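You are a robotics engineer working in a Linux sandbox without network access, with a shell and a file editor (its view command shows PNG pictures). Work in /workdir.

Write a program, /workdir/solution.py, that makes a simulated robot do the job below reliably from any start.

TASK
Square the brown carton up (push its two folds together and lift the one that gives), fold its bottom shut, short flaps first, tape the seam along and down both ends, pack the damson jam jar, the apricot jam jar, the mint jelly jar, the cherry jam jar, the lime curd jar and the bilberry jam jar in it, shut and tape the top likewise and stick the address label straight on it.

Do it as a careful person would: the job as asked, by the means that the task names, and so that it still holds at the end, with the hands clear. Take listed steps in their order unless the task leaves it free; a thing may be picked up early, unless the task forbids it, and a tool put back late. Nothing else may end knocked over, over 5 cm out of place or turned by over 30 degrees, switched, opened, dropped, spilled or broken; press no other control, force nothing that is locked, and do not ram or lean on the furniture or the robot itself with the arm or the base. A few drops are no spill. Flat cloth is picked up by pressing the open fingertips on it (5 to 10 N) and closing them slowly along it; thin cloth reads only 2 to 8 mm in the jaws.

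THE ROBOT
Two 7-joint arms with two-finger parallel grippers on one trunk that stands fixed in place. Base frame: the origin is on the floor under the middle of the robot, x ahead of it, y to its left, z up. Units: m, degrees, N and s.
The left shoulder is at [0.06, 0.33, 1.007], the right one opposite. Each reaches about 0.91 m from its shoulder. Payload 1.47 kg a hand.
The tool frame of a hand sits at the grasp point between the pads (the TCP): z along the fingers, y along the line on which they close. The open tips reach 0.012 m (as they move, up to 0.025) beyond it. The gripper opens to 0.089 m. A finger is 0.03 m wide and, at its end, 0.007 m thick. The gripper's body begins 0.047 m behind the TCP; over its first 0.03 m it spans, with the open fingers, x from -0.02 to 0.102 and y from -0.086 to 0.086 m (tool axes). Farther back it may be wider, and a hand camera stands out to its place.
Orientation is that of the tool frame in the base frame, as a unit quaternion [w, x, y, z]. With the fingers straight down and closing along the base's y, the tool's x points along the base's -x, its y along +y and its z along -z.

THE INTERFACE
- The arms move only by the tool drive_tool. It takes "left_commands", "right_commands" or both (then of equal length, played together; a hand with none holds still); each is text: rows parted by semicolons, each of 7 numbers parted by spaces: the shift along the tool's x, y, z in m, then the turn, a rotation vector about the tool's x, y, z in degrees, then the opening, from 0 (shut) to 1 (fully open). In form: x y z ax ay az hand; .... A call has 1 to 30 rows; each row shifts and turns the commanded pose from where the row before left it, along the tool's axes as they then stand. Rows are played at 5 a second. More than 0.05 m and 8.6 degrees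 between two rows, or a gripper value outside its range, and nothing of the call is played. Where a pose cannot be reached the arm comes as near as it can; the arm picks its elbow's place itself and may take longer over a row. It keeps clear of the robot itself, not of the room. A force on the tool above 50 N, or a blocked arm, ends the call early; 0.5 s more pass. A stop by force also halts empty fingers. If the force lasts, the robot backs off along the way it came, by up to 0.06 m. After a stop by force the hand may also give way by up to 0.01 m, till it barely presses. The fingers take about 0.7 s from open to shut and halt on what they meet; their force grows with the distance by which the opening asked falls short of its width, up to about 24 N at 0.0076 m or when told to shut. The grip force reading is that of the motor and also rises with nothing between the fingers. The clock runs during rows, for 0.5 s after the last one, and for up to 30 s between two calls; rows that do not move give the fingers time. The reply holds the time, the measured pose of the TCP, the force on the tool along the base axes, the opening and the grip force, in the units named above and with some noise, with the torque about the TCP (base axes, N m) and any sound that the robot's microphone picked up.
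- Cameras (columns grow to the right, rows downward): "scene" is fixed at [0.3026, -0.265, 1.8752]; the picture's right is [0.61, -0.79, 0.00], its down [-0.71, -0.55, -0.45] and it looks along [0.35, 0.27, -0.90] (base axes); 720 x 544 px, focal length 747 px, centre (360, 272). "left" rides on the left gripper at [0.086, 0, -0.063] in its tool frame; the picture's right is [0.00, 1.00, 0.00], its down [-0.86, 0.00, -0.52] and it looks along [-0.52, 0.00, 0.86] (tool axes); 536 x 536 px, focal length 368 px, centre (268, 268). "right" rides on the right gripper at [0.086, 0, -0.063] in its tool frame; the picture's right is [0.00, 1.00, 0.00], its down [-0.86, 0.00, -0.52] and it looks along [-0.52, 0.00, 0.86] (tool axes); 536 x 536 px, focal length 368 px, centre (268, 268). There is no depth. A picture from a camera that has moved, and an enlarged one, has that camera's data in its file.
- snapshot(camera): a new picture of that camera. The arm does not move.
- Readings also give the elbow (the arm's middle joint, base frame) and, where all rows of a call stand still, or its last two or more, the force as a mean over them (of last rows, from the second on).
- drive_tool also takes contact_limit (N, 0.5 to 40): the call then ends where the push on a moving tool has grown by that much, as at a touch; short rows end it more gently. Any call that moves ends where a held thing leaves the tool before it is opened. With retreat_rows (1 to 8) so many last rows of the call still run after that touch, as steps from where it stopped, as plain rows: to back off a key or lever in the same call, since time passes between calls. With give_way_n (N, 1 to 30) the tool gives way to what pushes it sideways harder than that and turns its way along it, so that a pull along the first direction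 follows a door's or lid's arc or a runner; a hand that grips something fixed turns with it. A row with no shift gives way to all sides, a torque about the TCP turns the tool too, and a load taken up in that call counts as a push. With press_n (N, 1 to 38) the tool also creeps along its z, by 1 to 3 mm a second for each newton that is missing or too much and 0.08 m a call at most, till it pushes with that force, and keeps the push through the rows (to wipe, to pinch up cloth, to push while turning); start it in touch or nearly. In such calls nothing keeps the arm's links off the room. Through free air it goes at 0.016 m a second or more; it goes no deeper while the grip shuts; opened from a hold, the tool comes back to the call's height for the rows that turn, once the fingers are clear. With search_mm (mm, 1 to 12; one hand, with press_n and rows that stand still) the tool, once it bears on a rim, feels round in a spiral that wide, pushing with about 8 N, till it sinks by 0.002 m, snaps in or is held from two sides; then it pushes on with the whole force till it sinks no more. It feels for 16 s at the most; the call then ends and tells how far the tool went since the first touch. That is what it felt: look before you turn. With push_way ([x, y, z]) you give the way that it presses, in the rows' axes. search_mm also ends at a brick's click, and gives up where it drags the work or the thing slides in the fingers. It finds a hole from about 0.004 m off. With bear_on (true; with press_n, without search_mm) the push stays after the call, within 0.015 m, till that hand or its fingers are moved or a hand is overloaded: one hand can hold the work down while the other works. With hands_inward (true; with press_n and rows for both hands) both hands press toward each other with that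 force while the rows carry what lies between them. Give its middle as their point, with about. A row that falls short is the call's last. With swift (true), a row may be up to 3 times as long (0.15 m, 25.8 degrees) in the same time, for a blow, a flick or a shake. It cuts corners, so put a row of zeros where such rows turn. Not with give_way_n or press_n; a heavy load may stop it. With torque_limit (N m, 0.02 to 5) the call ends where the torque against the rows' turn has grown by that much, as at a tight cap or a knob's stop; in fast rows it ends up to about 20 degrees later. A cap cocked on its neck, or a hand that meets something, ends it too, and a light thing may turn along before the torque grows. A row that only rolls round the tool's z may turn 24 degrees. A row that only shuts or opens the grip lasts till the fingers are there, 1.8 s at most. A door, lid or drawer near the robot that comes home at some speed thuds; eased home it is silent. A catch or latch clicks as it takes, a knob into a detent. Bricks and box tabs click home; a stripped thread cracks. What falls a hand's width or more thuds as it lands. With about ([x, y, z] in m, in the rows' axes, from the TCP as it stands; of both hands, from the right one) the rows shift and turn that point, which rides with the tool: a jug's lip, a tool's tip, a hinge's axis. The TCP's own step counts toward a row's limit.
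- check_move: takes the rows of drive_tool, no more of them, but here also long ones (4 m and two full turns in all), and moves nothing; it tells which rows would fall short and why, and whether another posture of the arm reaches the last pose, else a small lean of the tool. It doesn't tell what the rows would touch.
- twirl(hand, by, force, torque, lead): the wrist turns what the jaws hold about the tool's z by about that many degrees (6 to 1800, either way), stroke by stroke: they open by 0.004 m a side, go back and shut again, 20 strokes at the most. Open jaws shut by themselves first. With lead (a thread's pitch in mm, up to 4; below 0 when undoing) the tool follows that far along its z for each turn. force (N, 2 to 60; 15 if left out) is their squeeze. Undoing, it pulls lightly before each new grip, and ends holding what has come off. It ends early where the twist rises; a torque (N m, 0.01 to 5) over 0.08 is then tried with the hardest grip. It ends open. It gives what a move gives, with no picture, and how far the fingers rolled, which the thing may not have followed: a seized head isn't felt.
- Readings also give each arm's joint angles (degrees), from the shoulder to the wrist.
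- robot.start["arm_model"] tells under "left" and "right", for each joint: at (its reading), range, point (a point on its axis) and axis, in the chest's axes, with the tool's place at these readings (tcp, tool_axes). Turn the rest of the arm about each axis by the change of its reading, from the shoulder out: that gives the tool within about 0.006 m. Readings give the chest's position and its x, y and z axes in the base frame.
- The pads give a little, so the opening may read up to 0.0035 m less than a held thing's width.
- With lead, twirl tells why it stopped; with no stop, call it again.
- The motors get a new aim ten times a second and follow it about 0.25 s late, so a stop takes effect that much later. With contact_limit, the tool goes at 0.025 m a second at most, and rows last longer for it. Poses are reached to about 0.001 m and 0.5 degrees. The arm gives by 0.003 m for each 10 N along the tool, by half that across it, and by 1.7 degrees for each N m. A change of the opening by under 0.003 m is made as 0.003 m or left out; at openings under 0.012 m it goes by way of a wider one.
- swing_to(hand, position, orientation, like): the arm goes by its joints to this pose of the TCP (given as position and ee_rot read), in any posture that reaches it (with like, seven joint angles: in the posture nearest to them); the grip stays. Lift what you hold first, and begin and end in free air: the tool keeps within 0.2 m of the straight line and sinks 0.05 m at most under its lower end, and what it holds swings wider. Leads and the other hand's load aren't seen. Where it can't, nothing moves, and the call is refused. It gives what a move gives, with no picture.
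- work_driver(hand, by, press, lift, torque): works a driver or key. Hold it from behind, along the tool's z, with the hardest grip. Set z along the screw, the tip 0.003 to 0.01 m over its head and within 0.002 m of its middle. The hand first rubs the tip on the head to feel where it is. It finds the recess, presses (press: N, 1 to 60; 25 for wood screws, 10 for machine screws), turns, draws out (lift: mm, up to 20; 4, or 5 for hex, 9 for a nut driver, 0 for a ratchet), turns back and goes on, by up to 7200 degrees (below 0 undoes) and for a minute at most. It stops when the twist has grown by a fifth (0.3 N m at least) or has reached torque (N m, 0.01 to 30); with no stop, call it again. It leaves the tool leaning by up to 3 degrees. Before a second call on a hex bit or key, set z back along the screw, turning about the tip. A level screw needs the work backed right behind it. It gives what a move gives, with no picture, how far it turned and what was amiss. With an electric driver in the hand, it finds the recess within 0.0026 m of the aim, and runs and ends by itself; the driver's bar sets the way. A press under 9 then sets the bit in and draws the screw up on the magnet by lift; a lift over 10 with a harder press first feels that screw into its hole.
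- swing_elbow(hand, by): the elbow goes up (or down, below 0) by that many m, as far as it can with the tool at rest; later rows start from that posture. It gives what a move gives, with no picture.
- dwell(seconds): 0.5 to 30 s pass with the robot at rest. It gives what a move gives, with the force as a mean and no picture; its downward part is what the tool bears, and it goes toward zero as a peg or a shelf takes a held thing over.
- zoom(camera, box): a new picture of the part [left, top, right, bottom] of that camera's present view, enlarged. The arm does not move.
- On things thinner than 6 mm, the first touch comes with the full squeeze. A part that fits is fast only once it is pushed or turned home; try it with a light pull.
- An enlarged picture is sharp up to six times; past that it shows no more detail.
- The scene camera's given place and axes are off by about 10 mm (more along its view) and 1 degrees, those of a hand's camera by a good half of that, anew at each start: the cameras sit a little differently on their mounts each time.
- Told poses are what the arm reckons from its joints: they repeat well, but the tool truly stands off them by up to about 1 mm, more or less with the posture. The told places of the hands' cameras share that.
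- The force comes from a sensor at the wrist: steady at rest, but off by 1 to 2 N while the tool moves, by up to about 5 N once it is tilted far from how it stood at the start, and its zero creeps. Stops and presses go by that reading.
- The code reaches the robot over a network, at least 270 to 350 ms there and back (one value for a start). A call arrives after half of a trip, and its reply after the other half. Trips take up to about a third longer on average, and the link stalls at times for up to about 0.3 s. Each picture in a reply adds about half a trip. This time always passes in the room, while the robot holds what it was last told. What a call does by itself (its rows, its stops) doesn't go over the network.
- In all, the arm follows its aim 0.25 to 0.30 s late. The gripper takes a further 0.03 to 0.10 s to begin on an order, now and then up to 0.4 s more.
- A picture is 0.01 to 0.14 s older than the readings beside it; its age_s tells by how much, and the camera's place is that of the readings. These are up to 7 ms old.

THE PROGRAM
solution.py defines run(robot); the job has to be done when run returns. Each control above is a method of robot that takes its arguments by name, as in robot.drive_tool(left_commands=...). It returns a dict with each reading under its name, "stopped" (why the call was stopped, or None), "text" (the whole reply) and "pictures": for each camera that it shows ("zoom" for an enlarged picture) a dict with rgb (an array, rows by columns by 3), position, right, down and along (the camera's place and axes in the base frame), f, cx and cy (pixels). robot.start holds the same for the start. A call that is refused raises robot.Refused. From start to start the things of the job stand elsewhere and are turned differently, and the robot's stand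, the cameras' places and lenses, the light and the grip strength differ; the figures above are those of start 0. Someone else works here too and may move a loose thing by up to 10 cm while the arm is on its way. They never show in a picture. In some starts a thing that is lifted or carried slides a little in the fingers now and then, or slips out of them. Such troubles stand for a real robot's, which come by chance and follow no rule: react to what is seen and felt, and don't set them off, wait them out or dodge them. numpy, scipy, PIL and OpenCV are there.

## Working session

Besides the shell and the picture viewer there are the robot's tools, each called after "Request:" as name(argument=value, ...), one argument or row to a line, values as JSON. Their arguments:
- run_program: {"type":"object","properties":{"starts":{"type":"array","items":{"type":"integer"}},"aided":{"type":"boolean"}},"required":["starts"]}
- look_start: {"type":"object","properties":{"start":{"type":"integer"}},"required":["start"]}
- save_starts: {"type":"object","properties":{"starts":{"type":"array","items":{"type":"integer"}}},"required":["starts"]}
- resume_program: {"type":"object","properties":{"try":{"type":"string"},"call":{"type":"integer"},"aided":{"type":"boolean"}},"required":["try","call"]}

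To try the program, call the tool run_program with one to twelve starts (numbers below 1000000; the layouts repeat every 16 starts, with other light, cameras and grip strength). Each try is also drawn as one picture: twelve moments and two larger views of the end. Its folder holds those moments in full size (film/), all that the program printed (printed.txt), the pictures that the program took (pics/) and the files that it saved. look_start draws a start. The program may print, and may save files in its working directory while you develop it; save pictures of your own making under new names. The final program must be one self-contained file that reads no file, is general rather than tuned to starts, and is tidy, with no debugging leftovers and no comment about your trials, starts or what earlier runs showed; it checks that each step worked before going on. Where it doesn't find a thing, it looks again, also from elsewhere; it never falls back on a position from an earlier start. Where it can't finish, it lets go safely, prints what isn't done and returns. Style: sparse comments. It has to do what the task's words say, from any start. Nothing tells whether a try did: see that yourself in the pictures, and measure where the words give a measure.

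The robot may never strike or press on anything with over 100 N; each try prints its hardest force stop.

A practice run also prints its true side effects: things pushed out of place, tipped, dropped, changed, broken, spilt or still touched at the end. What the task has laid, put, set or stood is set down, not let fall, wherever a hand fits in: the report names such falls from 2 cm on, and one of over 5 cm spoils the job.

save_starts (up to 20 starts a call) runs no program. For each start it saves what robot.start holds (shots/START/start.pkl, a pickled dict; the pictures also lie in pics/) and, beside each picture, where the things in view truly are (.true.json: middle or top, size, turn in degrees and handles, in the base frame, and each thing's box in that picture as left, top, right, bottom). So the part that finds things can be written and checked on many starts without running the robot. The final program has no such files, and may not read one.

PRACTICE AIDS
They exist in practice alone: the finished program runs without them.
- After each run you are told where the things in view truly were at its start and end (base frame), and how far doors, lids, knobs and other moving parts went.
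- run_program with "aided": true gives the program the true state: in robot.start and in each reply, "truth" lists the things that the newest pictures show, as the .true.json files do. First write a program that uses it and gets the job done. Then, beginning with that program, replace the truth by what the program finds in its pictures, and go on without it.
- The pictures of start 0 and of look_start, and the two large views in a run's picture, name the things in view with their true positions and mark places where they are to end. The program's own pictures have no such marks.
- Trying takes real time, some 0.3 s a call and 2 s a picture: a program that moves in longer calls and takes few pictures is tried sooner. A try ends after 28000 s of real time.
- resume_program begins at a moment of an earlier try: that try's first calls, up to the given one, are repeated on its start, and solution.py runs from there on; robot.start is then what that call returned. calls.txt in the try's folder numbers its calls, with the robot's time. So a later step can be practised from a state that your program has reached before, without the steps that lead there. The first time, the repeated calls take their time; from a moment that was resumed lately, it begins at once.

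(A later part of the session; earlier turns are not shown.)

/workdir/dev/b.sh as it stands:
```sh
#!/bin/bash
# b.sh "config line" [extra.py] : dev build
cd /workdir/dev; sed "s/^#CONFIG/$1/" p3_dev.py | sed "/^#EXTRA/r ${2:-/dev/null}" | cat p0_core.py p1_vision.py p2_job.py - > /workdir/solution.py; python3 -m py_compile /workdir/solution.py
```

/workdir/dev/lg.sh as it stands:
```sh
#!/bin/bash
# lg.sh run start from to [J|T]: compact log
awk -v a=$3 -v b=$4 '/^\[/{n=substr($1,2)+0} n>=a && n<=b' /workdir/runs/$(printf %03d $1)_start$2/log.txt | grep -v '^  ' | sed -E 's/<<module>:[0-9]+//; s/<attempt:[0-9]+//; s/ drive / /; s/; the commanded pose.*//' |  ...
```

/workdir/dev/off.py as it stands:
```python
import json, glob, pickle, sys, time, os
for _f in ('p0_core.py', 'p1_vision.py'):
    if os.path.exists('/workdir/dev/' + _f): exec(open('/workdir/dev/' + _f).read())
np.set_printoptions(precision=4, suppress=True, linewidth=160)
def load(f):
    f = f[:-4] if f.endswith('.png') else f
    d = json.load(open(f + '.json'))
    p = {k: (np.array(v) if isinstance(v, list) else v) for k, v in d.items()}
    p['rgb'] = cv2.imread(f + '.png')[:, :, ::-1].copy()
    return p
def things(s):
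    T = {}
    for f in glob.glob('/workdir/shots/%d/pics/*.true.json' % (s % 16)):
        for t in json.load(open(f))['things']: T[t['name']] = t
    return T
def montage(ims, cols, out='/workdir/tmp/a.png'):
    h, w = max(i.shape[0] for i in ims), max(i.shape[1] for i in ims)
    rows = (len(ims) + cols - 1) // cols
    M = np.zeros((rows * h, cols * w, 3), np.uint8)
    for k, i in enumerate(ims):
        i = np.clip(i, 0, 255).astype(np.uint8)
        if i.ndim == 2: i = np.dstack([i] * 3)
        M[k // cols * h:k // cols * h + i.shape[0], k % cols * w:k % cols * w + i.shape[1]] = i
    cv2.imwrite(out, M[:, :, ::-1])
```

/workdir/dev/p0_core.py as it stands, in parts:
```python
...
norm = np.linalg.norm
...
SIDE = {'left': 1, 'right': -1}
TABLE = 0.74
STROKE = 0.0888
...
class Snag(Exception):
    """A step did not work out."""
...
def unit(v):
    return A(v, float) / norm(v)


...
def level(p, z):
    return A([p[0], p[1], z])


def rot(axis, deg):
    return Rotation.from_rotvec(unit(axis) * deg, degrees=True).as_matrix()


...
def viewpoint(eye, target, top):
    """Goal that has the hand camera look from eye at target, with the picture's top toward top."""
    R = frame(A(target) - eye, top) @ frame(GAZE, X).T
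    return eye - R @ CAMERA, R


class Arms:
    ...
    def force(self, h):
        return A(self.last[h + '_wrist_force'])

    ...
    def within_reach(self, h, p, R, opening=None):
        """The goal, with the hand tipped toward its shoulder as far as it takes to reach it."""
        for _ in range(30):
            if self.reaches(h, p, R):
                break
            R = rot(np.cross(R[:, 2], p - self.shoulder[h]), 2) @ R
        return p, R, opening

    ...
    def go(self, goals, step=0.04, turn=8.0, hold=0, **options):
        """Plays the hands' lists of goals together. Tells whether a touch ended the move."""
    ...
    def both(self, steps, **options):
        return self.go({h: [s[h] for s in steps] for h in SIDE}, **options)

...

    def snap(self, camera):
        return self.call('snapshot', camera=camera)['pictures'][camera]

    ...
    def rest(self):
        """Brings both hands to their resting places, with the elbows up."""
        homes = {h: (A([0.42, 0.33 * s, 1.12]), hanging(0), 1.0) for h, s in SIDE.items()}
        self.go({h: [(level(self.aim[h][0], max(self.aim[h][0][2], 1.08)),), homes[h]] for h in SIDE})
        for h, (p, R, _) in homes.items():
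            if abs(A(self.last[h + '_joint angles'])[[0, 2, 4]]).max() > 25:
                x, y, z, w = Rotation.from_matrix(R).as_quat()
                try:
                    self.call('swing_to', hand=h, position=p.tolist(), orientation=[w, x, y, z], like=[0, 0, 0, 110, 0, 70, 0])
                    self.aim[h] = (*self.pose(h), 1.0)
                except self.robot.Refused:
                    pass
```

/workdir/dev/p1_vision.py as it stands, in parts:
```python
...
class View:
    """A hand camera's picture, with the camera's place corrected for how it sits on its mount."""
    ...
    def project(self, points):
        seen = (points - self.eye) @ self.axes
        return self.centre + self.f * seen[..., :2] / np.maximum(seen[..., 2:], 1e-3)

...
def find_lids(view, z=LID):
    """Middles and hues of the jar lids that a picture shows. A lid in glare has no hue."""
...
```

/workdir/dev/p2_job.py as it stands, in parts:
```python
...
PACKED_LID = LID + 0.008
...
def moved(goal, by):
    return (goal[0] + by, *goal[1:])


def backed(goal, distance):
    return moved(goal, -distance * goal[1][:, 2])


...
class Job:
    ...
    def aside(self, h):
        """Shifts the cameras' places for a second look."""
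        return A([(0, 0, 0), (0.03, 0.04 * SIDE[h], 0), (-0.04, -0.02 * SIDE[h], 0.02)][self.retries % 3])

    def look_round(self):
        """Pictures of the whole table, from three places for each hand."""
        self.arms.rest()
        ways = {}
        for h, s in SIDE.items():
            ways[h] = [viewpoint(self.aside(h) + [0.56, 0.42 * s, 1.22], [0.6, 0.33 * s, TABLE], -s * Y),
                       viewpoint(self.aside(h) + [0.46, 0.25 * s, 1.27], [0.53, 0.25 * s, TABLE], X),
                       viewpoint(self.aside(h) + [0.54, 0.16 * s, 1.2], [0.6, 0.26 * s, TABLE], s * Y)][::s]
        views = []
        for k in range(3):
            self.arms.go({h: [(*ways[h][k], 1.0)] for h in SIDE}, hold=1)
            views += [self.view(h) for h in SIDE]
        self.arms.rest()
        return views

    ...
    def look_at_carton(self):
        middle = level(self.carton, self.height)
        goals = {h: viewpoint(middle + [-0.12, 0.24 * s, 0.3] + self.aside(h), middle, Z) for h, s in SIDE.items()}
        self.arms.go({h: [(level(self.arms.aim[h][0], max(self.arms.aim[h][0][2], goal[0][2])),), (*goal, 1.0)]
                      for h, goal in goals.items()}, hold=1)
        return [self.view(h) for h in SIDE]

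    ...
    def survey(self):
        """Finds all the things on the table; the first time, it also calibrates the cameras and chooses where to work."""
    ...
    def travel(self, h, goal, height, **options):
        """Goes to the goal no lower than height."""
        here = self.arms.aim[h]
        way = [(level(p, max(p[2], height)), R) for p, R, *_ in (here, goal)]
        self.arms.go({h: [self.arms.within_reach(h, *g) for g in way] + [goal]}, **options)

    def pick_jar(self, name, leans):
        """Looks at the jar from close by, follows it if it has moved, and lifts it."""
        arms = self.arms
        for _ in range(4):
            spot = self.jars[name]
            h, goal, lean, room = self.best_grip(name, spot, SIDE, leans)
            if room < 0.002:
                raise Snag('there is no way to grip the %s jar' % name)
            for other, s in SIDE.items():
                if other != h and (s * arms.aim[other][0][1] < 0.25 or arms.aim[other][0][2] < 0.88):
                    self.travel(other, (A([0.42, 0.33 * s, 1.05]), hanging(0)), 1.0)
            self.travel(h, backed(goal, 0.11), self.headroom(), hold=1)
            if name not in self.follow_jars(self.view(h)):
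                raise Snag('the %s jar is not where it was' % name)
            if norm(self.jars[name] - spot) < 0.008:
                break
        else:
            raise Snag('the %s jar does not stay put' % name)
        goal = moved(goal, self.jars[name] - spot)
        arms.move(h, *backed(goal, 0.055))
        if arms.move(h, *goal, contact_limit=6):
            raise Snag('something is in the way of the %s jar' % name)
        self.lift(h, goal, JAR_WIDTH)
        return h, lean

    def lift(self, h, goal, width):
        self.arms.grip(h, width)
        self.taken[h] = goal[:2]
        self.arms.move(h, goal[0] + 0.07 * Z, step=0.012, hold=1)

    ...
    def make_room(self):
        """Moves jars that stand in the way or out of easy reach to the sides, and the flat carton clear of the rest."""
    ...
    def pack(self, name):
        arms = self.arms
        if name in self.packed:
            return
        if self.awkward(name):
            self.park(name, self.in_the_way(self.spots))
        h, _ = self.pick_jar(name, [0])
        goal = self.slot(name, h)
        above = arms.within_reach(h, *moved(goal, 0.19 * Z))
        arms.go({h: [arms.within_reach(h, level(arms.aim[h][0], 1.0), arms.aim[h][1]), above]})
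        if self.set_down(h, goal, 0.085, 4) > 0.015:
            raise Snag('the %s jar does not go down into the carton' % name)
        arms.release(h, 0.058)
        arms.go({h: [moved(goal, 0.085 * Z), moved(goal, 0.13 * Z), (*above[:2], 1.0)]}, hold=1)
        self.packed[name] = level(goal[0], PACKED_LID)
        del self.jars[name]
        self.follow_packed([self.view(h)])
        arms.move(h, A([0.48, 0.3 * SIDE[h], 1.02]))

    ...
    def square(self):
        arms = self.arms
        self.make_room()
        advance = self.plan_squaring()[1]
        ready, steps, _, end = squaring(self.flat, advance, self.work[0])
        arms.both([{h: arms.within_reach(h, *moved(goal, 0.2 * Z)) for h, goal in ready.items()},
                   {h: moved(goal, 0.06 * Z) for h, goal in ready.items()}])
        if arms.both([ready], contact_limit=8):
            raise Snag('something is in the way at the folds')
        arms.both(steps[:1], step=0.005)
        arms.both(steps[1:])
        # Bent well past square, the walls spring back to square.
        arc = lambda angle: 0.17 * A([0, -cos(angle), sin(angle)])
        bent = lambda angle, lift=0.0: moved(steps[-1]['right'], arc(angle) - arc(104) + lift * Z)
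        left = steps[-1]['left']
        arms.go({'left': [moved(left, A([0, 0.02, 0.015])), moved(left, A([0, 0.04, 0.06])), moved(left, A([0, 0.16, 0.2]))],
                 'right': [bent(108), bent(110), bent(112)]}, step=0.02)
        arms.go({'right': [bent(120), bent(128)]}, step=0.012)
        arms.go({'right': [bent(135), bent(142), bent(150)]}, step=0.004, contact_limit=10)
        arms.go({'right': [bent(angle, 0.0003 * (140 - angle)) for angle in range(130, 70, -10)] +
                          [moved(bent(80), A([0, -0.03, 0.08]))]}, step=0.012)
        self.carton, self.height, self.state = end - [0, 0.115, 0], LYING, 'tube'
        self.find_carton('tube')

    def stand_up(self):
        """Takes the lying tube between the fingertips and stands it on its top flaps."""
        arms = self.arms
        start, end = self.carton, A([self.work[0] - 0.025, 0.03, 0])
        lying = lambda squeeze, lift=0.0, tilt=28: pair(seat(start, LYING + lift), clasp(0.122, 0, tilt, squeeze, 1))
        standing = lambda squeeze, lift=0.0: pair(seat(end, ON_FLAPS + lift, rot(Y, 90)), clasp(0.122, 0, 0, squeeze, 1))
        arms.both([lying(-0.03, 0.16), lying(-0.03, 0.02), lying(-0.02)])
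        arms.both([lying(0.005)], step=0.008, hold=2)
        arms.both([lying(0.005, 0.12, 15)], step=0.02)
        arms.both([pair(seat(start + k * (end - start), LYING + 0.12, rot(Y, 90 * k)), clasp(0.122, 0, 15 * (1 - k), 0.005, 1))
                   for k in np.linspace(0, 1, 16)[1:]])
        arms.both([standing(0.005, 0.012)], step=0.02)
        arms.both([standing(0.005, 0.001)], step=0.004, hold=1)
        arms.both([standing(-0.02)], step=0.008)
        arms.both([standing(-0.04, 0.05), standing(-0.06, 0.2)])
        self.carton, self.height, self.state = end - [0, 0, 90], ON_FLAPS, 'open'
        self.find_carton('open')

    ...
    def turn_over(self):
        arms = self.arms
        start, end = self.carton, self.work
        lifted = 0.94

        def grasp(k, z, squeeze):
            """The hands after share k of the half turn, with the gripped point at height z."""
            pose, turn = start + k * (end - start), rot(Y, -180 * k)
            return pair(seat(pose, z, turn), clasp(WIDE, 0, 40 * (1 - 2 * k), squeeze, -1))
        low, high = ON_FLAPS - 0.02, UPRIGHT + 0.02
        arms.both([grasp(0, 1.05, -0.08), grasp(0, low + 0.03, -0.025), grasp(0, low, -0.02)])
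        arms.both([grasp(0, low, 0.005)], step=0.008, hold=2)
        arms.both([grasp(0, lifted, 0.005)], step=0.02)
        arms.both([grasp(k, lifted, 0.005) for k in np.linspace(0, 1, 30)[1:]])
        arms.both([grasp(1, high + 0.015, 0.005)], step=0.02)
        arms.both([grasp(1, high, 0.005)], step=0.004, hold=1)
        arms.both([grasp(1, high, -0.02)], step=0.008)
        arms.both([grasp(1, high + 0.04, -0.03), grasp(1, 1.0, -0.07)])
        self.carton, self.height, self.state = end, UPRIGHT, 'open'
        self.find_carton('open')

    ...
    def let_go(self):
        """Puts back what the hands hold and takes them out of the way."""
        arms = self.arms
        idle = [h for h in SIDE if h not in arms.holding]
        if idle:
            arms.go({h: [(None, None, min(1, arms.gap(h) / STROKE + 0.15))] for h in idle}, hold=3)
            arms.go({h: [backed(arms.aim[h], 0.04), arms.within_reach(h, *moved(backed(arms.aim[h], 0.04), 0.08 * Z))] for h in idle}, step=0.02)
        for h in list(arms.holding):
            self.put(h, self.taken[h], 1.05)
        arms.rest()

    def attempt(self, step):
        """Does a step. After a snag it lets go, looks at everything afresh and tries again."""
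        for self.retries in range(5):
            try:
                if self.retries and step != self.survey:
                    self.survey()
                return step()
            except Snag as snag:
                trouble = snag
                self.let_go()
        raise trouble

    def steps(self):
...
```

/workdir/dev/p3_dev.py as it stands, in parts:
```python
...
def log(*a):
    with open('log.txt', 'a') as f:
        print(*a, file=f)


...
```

```bash
cd /workdir; cat > dev/t8.py <<'E'
exec(open('/workdir/dev/off.py').read())
import sys
d=sys.argv[1]; ims=[]
for n in sys.argv[2:]:
    f=glob.glob('/workdir/runs/%s/pics/%03d_*.png'%(d,int(n)))[0]
    p=load(f); v=View(p,'left' if 'left' in f else 'right',STROKE,np.zeros(6))
    im=p['rgb'].copy()
    for c,h in find_lids(v):
        print(n,c,h); cv2.circle(im,tuple(int(x) for x in v.project(c)),25,(255,0,255),2)
    im[v.open<0.5]//=2
    ims.append(cv2.resize(im,(400,400),interpolation=cv2.INTER_AREA))
montage(ims,3)
E
python3 dev/t8.py 043_start34 98 99 102 103 105 106
```

```text
98 [0.5975 0.3886 0.805 ] 30.332937
98 [0.4696 0.3752 0.805 ] 257.77756
98 [0.5027 0.2842 0.805 ] 145.00499
99 [ 0.5119 -0.3901  0.805 ] 356.5558
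102 [0.5981 0.3841 0.805 ] 27.846025
102 [0.5024 0.2792 0.805 ] 137.55006
102 [0.4696 0.3708 0.805 ] 258.17377
103 [ 0.521  -0.3902  0.805 ] 358.5865
105 [0.6023 0.3859 0.805 ] 32.47213
105 [0.4747 0.373  0.805 ] 258.89096
105 [0.5071 0.2822 0.805 ] 137.8629
106 [ 0.5208 -0.3815  0.805 ] 356.81024
106 [ 0.6634 -0.5953  0.805 ] 50.31367
```

View /workdir/tmp/a.png

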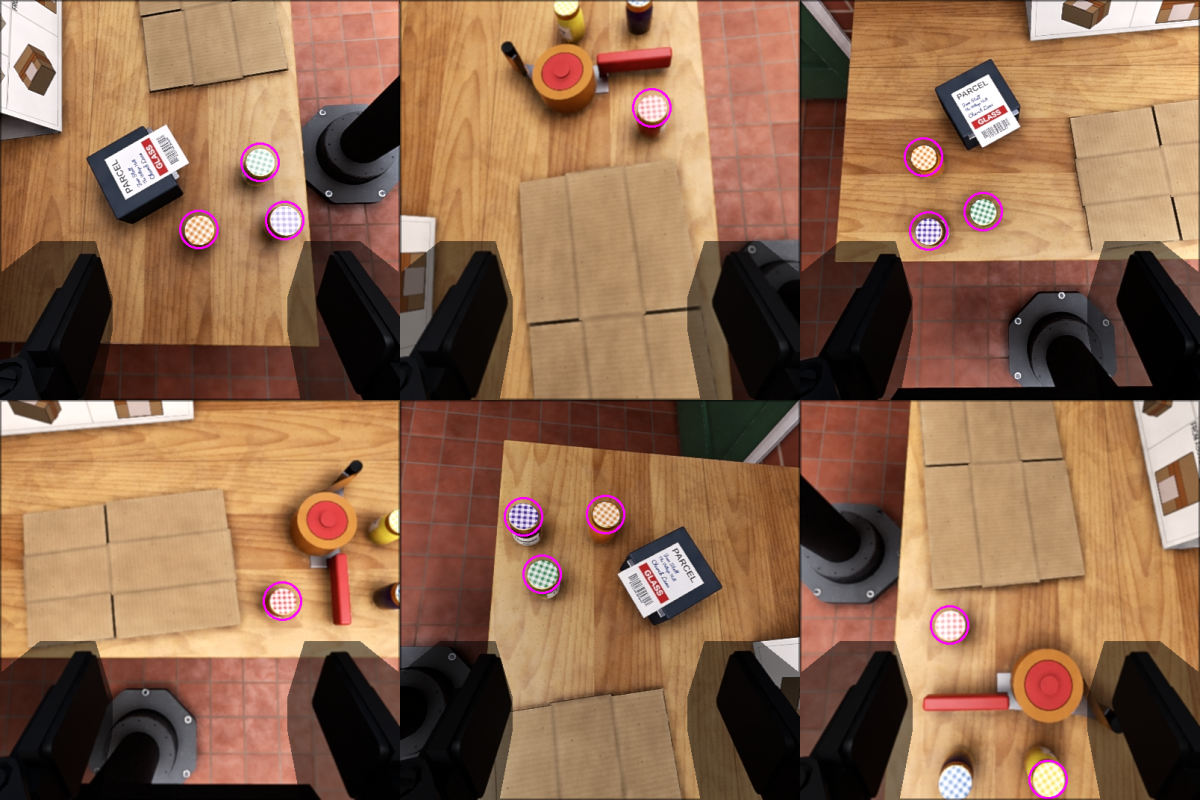

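```bash
cd /workdir; for s in 32 35; do echo == $s; dev/lg.sh 43 $s 0 400 | grep -E 'square:|stand_up:|turn_over:|spread_flaps:' | grep -v look_at | sed -E 's/ o=[0-9.]+//g; s/<attempt.*? \|/ |/' | cut -c1-150 | head -42; done
```

```text
== 32
[84 t=192] square:1112 | L 0.689 0.229 0.825 F(0.3 0.4 0.0) | R 0.595 -0.216 0.826 F(-0.4 0.0 0.0) 
[85 t=196] square:1114 | L 0.689 0.229 0.765 F(0.2 0.4 -0.2) | R 0.595 -0.217 0.766 F(-0.2 -0.2 0.2) 
[86 t=197] square:1116 | L 0.688 0.221 0.767 F(2.1 14.8 2.7) | R 0.599 -0.208 0.765 F(-4.5 -15.6 4.2) 
[87 t=204] square:1117 | L 0.635 0.148 0.769 F(1.2 10.4 -0.9) | R 0.610 -0.175 0.926 F(-1.7 -6.0 10.3) 
[88 t=207] square:1117 | L 0.598 0.101 0.768 F(1.2 8.5 -0.6) | R 0.599 -0.146 0.927 F(-0.8 -3.6 7.5) 
[89 t=211] square:1122 | L 0.596 0.253 0.968 F(0.2 0.3 0.2) | R 0.598 -0.121 0.915 F(-0.1 -0.9 0.0) 
[90 t=213] square:1124 | R 0.598 -0.080 0.891 F(-0.7 -0.9 0.3) 
[91 t=216] square:1125 | R 0.598 -0.057 0.870 F(-0.6 -0.3 -0.1) TOUCH
[92 t=222] square:1126 | R 0.597 -0.245 1.004 F(-0.3 -0.1 -0.6) 
[96 t=234] stand_up:1137 | L 0.603 0.119 0.837 F(0.2 0.7 -0.5) | R 0.599 -0.218 0.838 F(0.8 -0.7 0.9) 
[97 t=237] stand_up:1138 | L 0.606 0.100 0.838 F(0.6 9.0 1.2) | R 0.599 -0.200 0.838 F(-0.1 -9.2 0.6) 
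[98 t=239] stand_up:1139 | L 0.606 0.100 0.952 F(1.1 8.8 -0.4) | R 0.600 -0.198 0.952 F(0.7 -8.9 0.5) 
[99 t=243] stand_up:1140 | L 0.573 0.176 0.946 F(0.6 8.2 -1.4) | R 0.574 -0.117 0.947 F(2.0 -9.0 0.5) 
[100 t=244] stand_up:1142 | L 0.573 0.176 0.886 F(0.5 7.7 -1.0) | R 0.574 -0.116 0.887 F(1.8 -8.3 0.8) 
[101 t=246] stand_up:1143 | L 0.573 0.176 0.876 F(0.4 8.4 0.0) | R 0.574 -0.116 0.877 F(2.7 -8.9 2.3) 
[102 t=248] stand_up:1144 | L 0.571 0.195 0.876 F(0.9 0.3 -0.1) | R 0.572 -0.135 0.876 F(1.8 -1.3 0.8) 
[103 t=250] stand_up:1145 | L 0.572 0.235 1.077 F(0.9 0.5 0.7) | R 0.572 -0.176 1.076 F(1.9 -1.0 0.8) 
[107 t=264] spread_flaps:1158 | L 0.661 0.030 1.073 F(0.3 0.9 0.1) | R 0.487 0.027 1.073 F(0.0 -0.2 0.1) 
[108 t=265] spread_flaps:1159 | L 0.660 0.030 1.013 F(0.3 0.3 0.5) | R 0.487 0.027 1.013 F(-0.5 0.1 0.5) 
[109 t=268] spread_flaps:1161 | L 0.660 0.030 1.013 F(0.4 0.2 0.3) | R 0.487 0.027 1.013 F(-0.4 0.1 0.3) 
[110 t=272] spread_flaps:1162 | L 0.620 0.094 1.026 F(0.6 -1.4 -1.1) | R 0.575 -0.074 1.024 F(0.1 1.8 -0.2) 
[111 t=274] spread_flaps:1164 | L 0.619 0.094 1.013 F(0.3 -0.4 -0.3) | R 0.575 -0.074 1.013 F(-0.2 1.0 0.1) 
[112 t=279] spread_flaps:1165 | L 0.632 0.142 0.997 F(0.3 0.6 -0.7) | R 0.563 -0.123 0.997 F(0.8 -1.0 0.7) 
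[113 t=282] spread_flaps:1166 | L 0.640 0.176 1.046 F(0.1 0.2 0.0) | R 0.553 -0.156 1.046 F(0.4 -0.1 0.4) 
[170 t=448] turn_over:1200 | L 0.628 0.145 0.870 F(0.8 0.4 0.0) | R 0.576 -0.120 0.869 F(0.7 -0.3 0.4) 
[171 t=451] turn_over:1201 | L 0.625 0.127 0.871 F(3.4 6.8 0.0) | R 0.581 -0.100 0.869 F(-2.6 -7.3 2.3) 
[172 t=453] turn_over:1202 | L 0.625 0.127 0.955 F(3.0 7.9 -0.7) | R 0.581 -0.099 0.952 F(-2.0 -7.7 -0.2) 
[173 t=460] turn_over:1203 | L 0.627 0.123 0.954 F(2.7 7.5 -0.5) | R 0.569 -0.100 0.953 F(-1.4 -7.0 0.0) 
[174 t=462] turn_over:1204 | L 0.627 0.122 0.843 F(3.1 7.1 -0.7) | R 0.569 -0.101 0.839 F(-1.4 -7.1 -0.3) 
[175 t=464] turn_over:1205 | L 0.628 0.123 0.831 F(1.9 8.2 4.8) | R 0.570 -0.100 0.827 F(-1.0 -5.9 4.3) 
[176 t=465] turn_over:1206 | L 0.632 0.141 0.828 F(0.0 0.7 0.6) | R 0.562 -0.121 0.826 F(0.4 -0.5 0.6) 
[177 t=468] turn_over:1207 | L 0.645 0.189 1.014 F(0.6 0.3 -0.7) | R 0.548 -0.167 1.013 F(0.7 -0.2 0.2) 
[181 t=478] spread_flaps:1158 | L 0.620 0.096 0.989 F(0.2 0.1 0.5) | R 0.573 -0.071 0.988 F(-0.4 -0.1 -0.4) 
[182 t=479] spread_flaps:1159 | L 0.620 0.096 0.930 F(0.4 0.4 0.5) | R 0.573 -0.071 0.928 F(-0.3 -0.1 0.0) 
[183 t=485] spread_flaps:1165 | L 0.633 0.143 0.914 F(0.4 0.4 0.2) | R 0.559 -0.120 0.912 F(0.2 -0.3 0.6) 
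[184 t=488] spread_flaps:1166 | L 0.643 0.176 0.963 F(0.2 0.3 -0.1) | R 0.549 -0.152 0.961 F(0.1 -0.4 0.4) 
== 35
[92 t=204] square:1112 | L 0.559 0.075 0.827 F(0.2 0.0 -0.2) | R 0.560 -0.377 0.826 F(-0.2 -0.3 0.3) 
[93 t=208] square:1114 | L 0.559 0.076 0.766 F(0.2 0.0 -0.2) | R 0.560 -0.377 0.766 F(-0.1 -0.2 0.2) 
[94 t=210] square:1116 | L 0.561 0.069 0.766 F(-3.0 19.0 5.9) | R 0.560 -0.370 0.766 F(-0.2 -19.5 0.6) 
[95 t=216] square:1117 | L 0.560 -0.007 0.769 F(-0.7 11.8 -1.5) | R 0.559 -0.332 0.927 F(0.5 -7.6 12.9) 
[96 t=219] square:1117 | L 0.560 -0.058 0.768 F(0.0 7.0 -1.4) | R 0.557 -0.302 0.930 F(0.2 -3.6 11.9) 
[97 t=223] square:1122 | L 0.557 0.096 0.970 F(-0.4 -0.3 -0.9) | R 0.556 -0.277 0.915 F(-0.5 -0.8 0.8) 
[98 t=225] square:1124 | R 0.555 -0.236 0.892 F(-0.6 -0.7 1.4) 
[99 t=228] square:1125 | R 0.556 -0.215 0.873 F(-0.3 -0.6 1.0) TOUCH
[100 t=234] square:1126 | R 0.555 -0.404 1.003 F(-0.3 -0.1 0.5) 
[104 t=246] stand_up:1137 | L 0.555 -0.048 0.838 F(-0.6 -0.3 -0.7) | R 0.562 -0.386 0.837 F(0.0 -0.2 0.3) 
[105 t=248] stand_up:1138 | L 0.557 -0.068 0.837 F(-3.5 9.8 0.8) | R 0.563 -0.369 0.838 F(2.1 -10.8 -0.5) 
[106 t=251] stand_up:1139 | L 0.558 -0.069 0.951 F(-3.2 9.7 -2.1) | R 0.563 -0.367 0.952 F(1.9 -9.7 -0.1) 
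[107 t=254] stand_up:1140 | L 0.531 0.175 0.948 F(-1.4 7.8 -0.4) | R 0.531 -0.118 0.947 F(0.0 -8.9 -1.4) 
[108 t=256] stand_up:1142 | L 0.532 0.175 0.887 F(-0.9 8.0 -0.3) | R 0.530 -0.117 0.887 F(0.3 -8.7 -1.9) 
[109 t=258] stand_up:1143 | L 0.531 0.175 0.876 F(-1.3 8.0 0.9) | R 0.530 -0.117 0.876 F(-0.1 -9.0 -1.3) 
[110 t=259] stand_up:1144 | L 0.530 0.195 0.876 F(-1.1 -0.6 -1.1) | R 0.529 -0.136 0.876 F(-0.1 -0.2 0.3) 
[111 t=262] stand_up:1145 | L 0.530 0.235 1.076 F(-1.0 -0.4 -1.1) | R 0.529 -0.176 1.076 F(0.2 -0.3 0.4) 
[115 t=275] spread_flaps:1158 | L 0.618 0.029 1.073 F(0.0 0.2 -0.8) | R 0.442 0.027 1.074 F(0.2 -0.6 0.3) 
[116 t=277] spread_flaps:1159 | L 0.618 0.029 1.013 F(0.1 -0.1 -0.5) | R 0.442 0.027 1.014 F(0.0 -0.5 0.2) 
[117 t=280] spread_flaps:1161 | L 0.618 0.029 1.013 F(-1.1 -0.2 -0.1) | R 0.442 0.027 1.014 F(1.5 -0.5 0.0) 
[118 t=284] spread_flaps:1162 | L 0.577 0.095 1.025 F(-0.6 -2.1 -0.9) | R 0.532 -0.075 1.025 F(0.4 1.9 0.0) 
[119 t=286] spread_flaps:1164 | L 0.577 0.095 1.013 F(0.0 -1.7 0.8) | R 0.531 -0.075 1.014 F(1.0 1.4 1.3) 
[120 t=291] spread_flaps:1165 | L 0.589 0.142 0.996 F(-0.7 -0.2 -0.9) | R 0.519 -0.124 0.998 F(0.1 -0.3 0.3) 
[121 t=294] spread_flaps:1166 | L 0.598 0.175 1.046 F(-0.6 0.1 -0.6) | R 0.510 -0.157 1.046 F(0.1 -0.1 0.1) 
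[174 t=457] turn_over:1200 | L 0.580 0.147 0.871 F(-0.5 -0.1 -1.0) | R 0.533 -0.119 0.871 F(0.0 -0.3 0.0) 
[175 t=460] turn_over:1201 | L 0.577 0.128 0.871 F(1.1 6.7 -0.7) | R 0.537 -0.100 0.871 F(-0.9 -7.5 -0.2) 
[176 t=462] turn_over:1202 | L 0.577 0.128 0.955 F(1.3 7.1 -1.5) | R 0.538 -0.100 0.954 F(-1.2 -7.5 -0.9) 
[177 t=468] turn_over:1203 | L 0.585 0.123 0.955 F(2.2 8.3 -1.7) | R 0.527 -0.101 0.954 F(-2.3 -8.5 -0.9) 
[178 t=470] turn_over:1204 | L 0.585 0.123 0.842 F(1.2 7.2 -1.4) | R 0.526 -0.101 0.841 F(-2.1 -7.3 -0.7) 
[179 t=472] turn_over:1205 | L 0.586 0.123 0.830 F(0.8 7.3 4.4) | R 0.526 -0.101 0.830 F(-2.2 -7.4 4.9) 
[180 t=475] turn_over:1206 | L 0.590 0.141 0.827 F(-0.5 -0.7 -1.1) | R 0.520 -0.120 0.828 F(-0.1 -0.1 -0.1) 
[181 t=477] turn_over:1207 | L 0.603 0.190 1.015 F(-0.2 -0.2 -0.8) | R 0.507 -0.170 1.015 F(-0.2 -0.1 -0.2) 
[185 t=487] spread_flaps:1158 | L 0.577 0.094 0.989 F(-0.1 -0.2 0.0) | R 0.531 -0.075 0.990 F(0.1 -0.2 0.1) 
[186 t=489] spread_flaps:1159 | L 0.577 0.094 0.930 F(-0.3 -0.3 -0.4) | R 0.530 -0.074 0.930 F(-0.1 -0.5 0.3) 
[187 t=494] spread_flaps:1165 | L 0.590 0.142 0.913 F(-0.8 -0.2 -0.6) | R 0.517 -0.122 0.915 F(0.0 -0.5 -0.1) 
[188 t=497] spread_flaps:1166 | L 0.599 0.175 0.962 F(-0.6 -0.2 -0.5) | R 0.507 -0.156 0.962 F(0.0 -0.3 -0.4) 
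```

```bash
cd /workdir; dev/lg.sh 43 35 36 66 | cut -c1-170 | grep -v -E 'look_round|rest:'; python3 - <<'E'
import json,glob
for f in sorted(glob.glob('/workdir/runs/043_start35/truth_*.json'))[:24]:
    T=json.load(open(f))
    if 'apricot jam jar' in T: print(f[-8:-5],T['apricot jam jar']['centre'],end=' ')
E
```

```text
[36 t=77] put:1001<park:1013 | L 0.445 0.295 0.900 F(-0.6 0.3 -0.4) o=74.4 
[37 t=80] travel:954<pick_jar:967 | L 0.572 0.101 0.910 F(-0.3 0.1 -0.9) o=74.4 
[38 t=80] snaps pick_jar:968<park:1005 left Fb=0 Ft=0 Lb=0 Lt=0 Lw=2 in [0.51, -0.065, 0.828] yaw -90.0 tilt 0
[39 t=82] pick_jar:975<park:1005 | L 0.573 0.098 0.856 F(0.3 0.1 -0.3) o=74.4 
[40 t=85] pick_jar:976<park:1005 | L 0.573 0.098 0.821 F(-1.4 0.1 0.9) o=74.4 TOUCH
SNAG ('something is in the way of the apricot jam jar',) pick_jar 977
[41 t=87] let_go:1356 | L 0.573 0.098 0.821 F(0.0 0.2 -0.4) o=88.5 | R 0.411 -0.479 0.900 F(-0.2 0.0 0.3) o=88.5 
[42 t=89] let_go:1357 | L 0.573 0.099 0.941 F(-0.2 0.2 -0.7) o=88.5 | R 0.411 -0.479 1.020 F(-0.2 -0.1 0.2) o=88.5 
VISION find_gun [ 0.721 -0.581  0.25 ]
VISION find_label [0.581 0.235 0.111 1.417]
VISION find_flat [ 0.558 -0.152  0.117  0.346]
[57 t=124] travel:954<pick_jar:967 | L 0.632 0.130 0.909 F(0.1 0.1 -0.8) o=75.3 
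[58 t=124] snaps pick_jar:968<park:1005 left Bb=0 Fb=0 Ft=0 Lb=0 Lt=0 Lw=2 Rb=-0 in [0.51, -0.065, 0.828] yaw -90.0 tilt 0
[59 t=126] pick_jar:975<park:1005 | L 0.630 0.128 0.855 F(0.5 0.2 0.3) o=75.3 
[60 t=129] pick_jar:976<park:1005 | L 0.630 0.128 0.799 F(0.3 0.0 -0.4) o=75.3 
[61 t=132] grip:238<lift:982 | L 0.630 0.128 0.799 F(-0.2 0.8 0.1) o=49.5 
[62 t=134] lift:984<pick_jar:978 | L 0.630 0.127 0.869 F(-0.2 -0.1 -2.6) o=49.5 
[63 t=138] travel:954<put:998 | L 0.716 0.356 0.890 F(0.0 -0.5 -1.9) o=49.5 
[64 t=139] set_down:991<put:999 | L 0.717 0.356 0.831 F(0.4 -0.4 -1.9) o=49.5 
[65 t=141] set_down:992<put:999 | L 0.717 0.356 0.799 F(0.3 0.1 -2.3) o=49.5 TOUCH
[66 t=143] release:245<put:1000 | L 0.717 0.357 0.799 F(0.2 0.0 -0.4) o=74.4 
004 [0.571, 0.103, 0.772] 005 [0.571, 0.103, 0.772] 007 [0.571, 0.103, 0.772] 008 [0.571, 0.103, 0.772] 010 [0.571, 0.103, 0.772] 011 [0.571, 0.103, 0.772] 016 [0.571, 0.103, 0.772] 027 [0.571, 0.103, 0.772] 038 [0.571, 0.103, 0.772] 046 [0.631, 0.131, 0.772] 047 [0.631, 0.131, 0.772] 049 [0.631, 0.131, 0.772] 050 [0.631, 0.131, 0.772] 052 [0.631, 0.131, 0.772] 053 [0.631, 0.131, 0.772] 058 [0.631, 0.131, 0.772] 069 [0.714, 0.357, 0.772] 081 [0.714, 0.357, 0.772] 082 [0.714, 0.357, 0.772] 084 [0.714, 0.357, 0.772] 085 [0.714, 0.357, 0.772] 087 [0.714, 0.357, 0.772] 088 [0.714, 0.357, 0.772] 
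```

```bash
cd /workdir/dev; cp p2_job.py p2_job.v2; python3 - <<'E'
import re
def sub(f, a, b, n=1):
    s = open(f).read(); assert s.count(a) >= 1, a; assert n == 0 or s.count(a) == n, (a, s.count(a)); open(f, 'w').write(s.replace(a, b))
C, J = 'p0_core.py', 'p2_job.py'
sub(C, '''    def snap(self, camera):''', '''    def raised(self, h, z):
        """Goal straight above the hand, no lower than z."""
        p, R, _ = self.aim[h]
        return self.within_reach(h, level(p, max(p[2], z)), R)

    def check_clasp(self, least):
        across = unit(level(self.aim['left'][0] - self.aim['right'][0], 0))
        if min(s * self.force(h) @ across for h, s in SIDE.items()) < least:
            raise Snag('the carton is not between the hands')

    def snap(self, camera):''')
sub(C, '''[(level(self.aim[h][0], max(self.aim[h][0][2], 1.08)),), homes[h]]''', '''[self.raised(h, 1.08), homes[h]]''')
sub(J, '''from three places''', '''from four places''')
sub(J, '''                       viewpoint(self.aside(h) + [0.54, 0.16 * s, 1.2]''', '''                       viewpoint(self.aside(h) + [0.52, 0.44 * s, 1.2], [0.58, 0.55 * s, TABLE], s * Y),
                       viewpoint(self.aside(h) + [0.54, 0.16 * s, 1.2]''')
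sub(J, '''for k in range(3):
            self.arms.go({h: [(*ways''', '''for k in range(4):
            self.arms.go({h: [(*ways''')
sub(J, '''        self.arms.go({h: [(level(self.arms.aim[h][0], max(self.arms.aim[h][0][2], goal[0][2])),), (*goal, 1.0)]
                      for h, goal in goals.items()}, hold=1)''', '''        self.arms.go({h: [self.arms.raised(h, goal[0][2]), (*goal, 1.0)] for h, goal in goals.items()}, hold=1)''')
sub(J, '''        here = self.arms.aim[h]
        way = [(level(p, max(p[2], height)), R) for p, R, *_ in (here, goal)]
        self.arms.go({h: [self.arms.within_reach(h, *g) for g in way] + [goal]}, **options)''',
'''        over = self.arms.within_reach(h, level(goal[0], max(goal[0][2], height)), goal[1])
        self.arms.go({h: [self.arms.raised(h, height), over, goal]}, **options)''')
sub(J, '''arms.go({h: [arms.within_reach(h, level(arms.aim[h][0], 1.0), arms.aim[h][1]), above]})''', '''arms.go({h: [arms.raised(h, 1.0), above]})''')
sub(J, '''            arms.go({h: [backed(arms.aim[h], 0.04), arms.within_reach(h, *moved(backed(arms.aim[h], 0.04), 0.08 * Z))] for h in idle}, step=0.02)''',
'''            arms.go({h: [arms.within_reach(h, *moved(backed(arms.aim[h], 0.04), up * Z)) for up in (0, 0.08)] for h in idle}, step=0.02)''')
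sub(J, '''goal[0] + 0.07 * Z, step=0.012, hold=1)''', '''goal[0] + 0.07 * Z, step=0.02)''')
sub(J, '''        arms = self.arms
        self.make_room()
''', '''        arms = self.arms
        self.make_room()
''')
sub(J, '''        arms.both(steps[:1], step=0.005)
''', '''        arms.both(steps[:1], step=0.005)
        arms.check_clasp(6)
''')
sub(J, '''        arms.both([lying(-0.03, 0.16), lying(-0.03, 0.02), lying(-0.02)])
        arms.both([lying(0.005)], step=0.008, hold=2)
''', '''        arms.both([lying(-0.03, 0.16), lying(-0.03, 0.02), lying(-0.02)])
        arms.both([lying(0.005)], step=0.008, hold=2)
        arms.check_clasp(3)
''')
sub(J, '''        arms.both([grasp(0, low, 0.005)], step=0.008, hold=2)
''', '''        arms.both([grasp(0, low, 0.005)], step=0.008, hold=2)
        arms.check_clasp(3)
''')
sub(J, '''        for self.retries in range(5):
            try:
                if self.retries and step != self.survey:
                    self.survey()
                return step()
''', '''        before = self.state
        for self.retries in range(5):
            try:
                if self.retries and step != self.survey:
                    self.survey()
                return step() if self.state == before else None
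''')
E
cat >> p3_dev.py <<'E'
E
python3 - <<'E'
s=open('/workdir/dev/p3_dev.py').read()
s=s.replace("#EXTRA","""_fp = Job.follow_packed
def follow_packed(self, views):
    seen = [[c for c, _ in find_lids(v, PACKED_LID)] for v in views]
    r = _fp(self, views)
    log('PACKED', [sum(any(norm(c - p) < 0.025 for c in s) for s in seen) for p in self.packed.values()], r, ' '.join('%.0f,%.0f' % tuple(1000 * ((p - level(self.carton, 0)) @ rot(Z, self.carton[2]))[:2]) for p in self.packed.values()))
    return r
Job.follow_packed = follow_packed
#EXTRA""")
open('/workdir/dev/p3_dev.py','w').write(s)
E
./b.sh "LAST=99"
```

```text
(no output)
```

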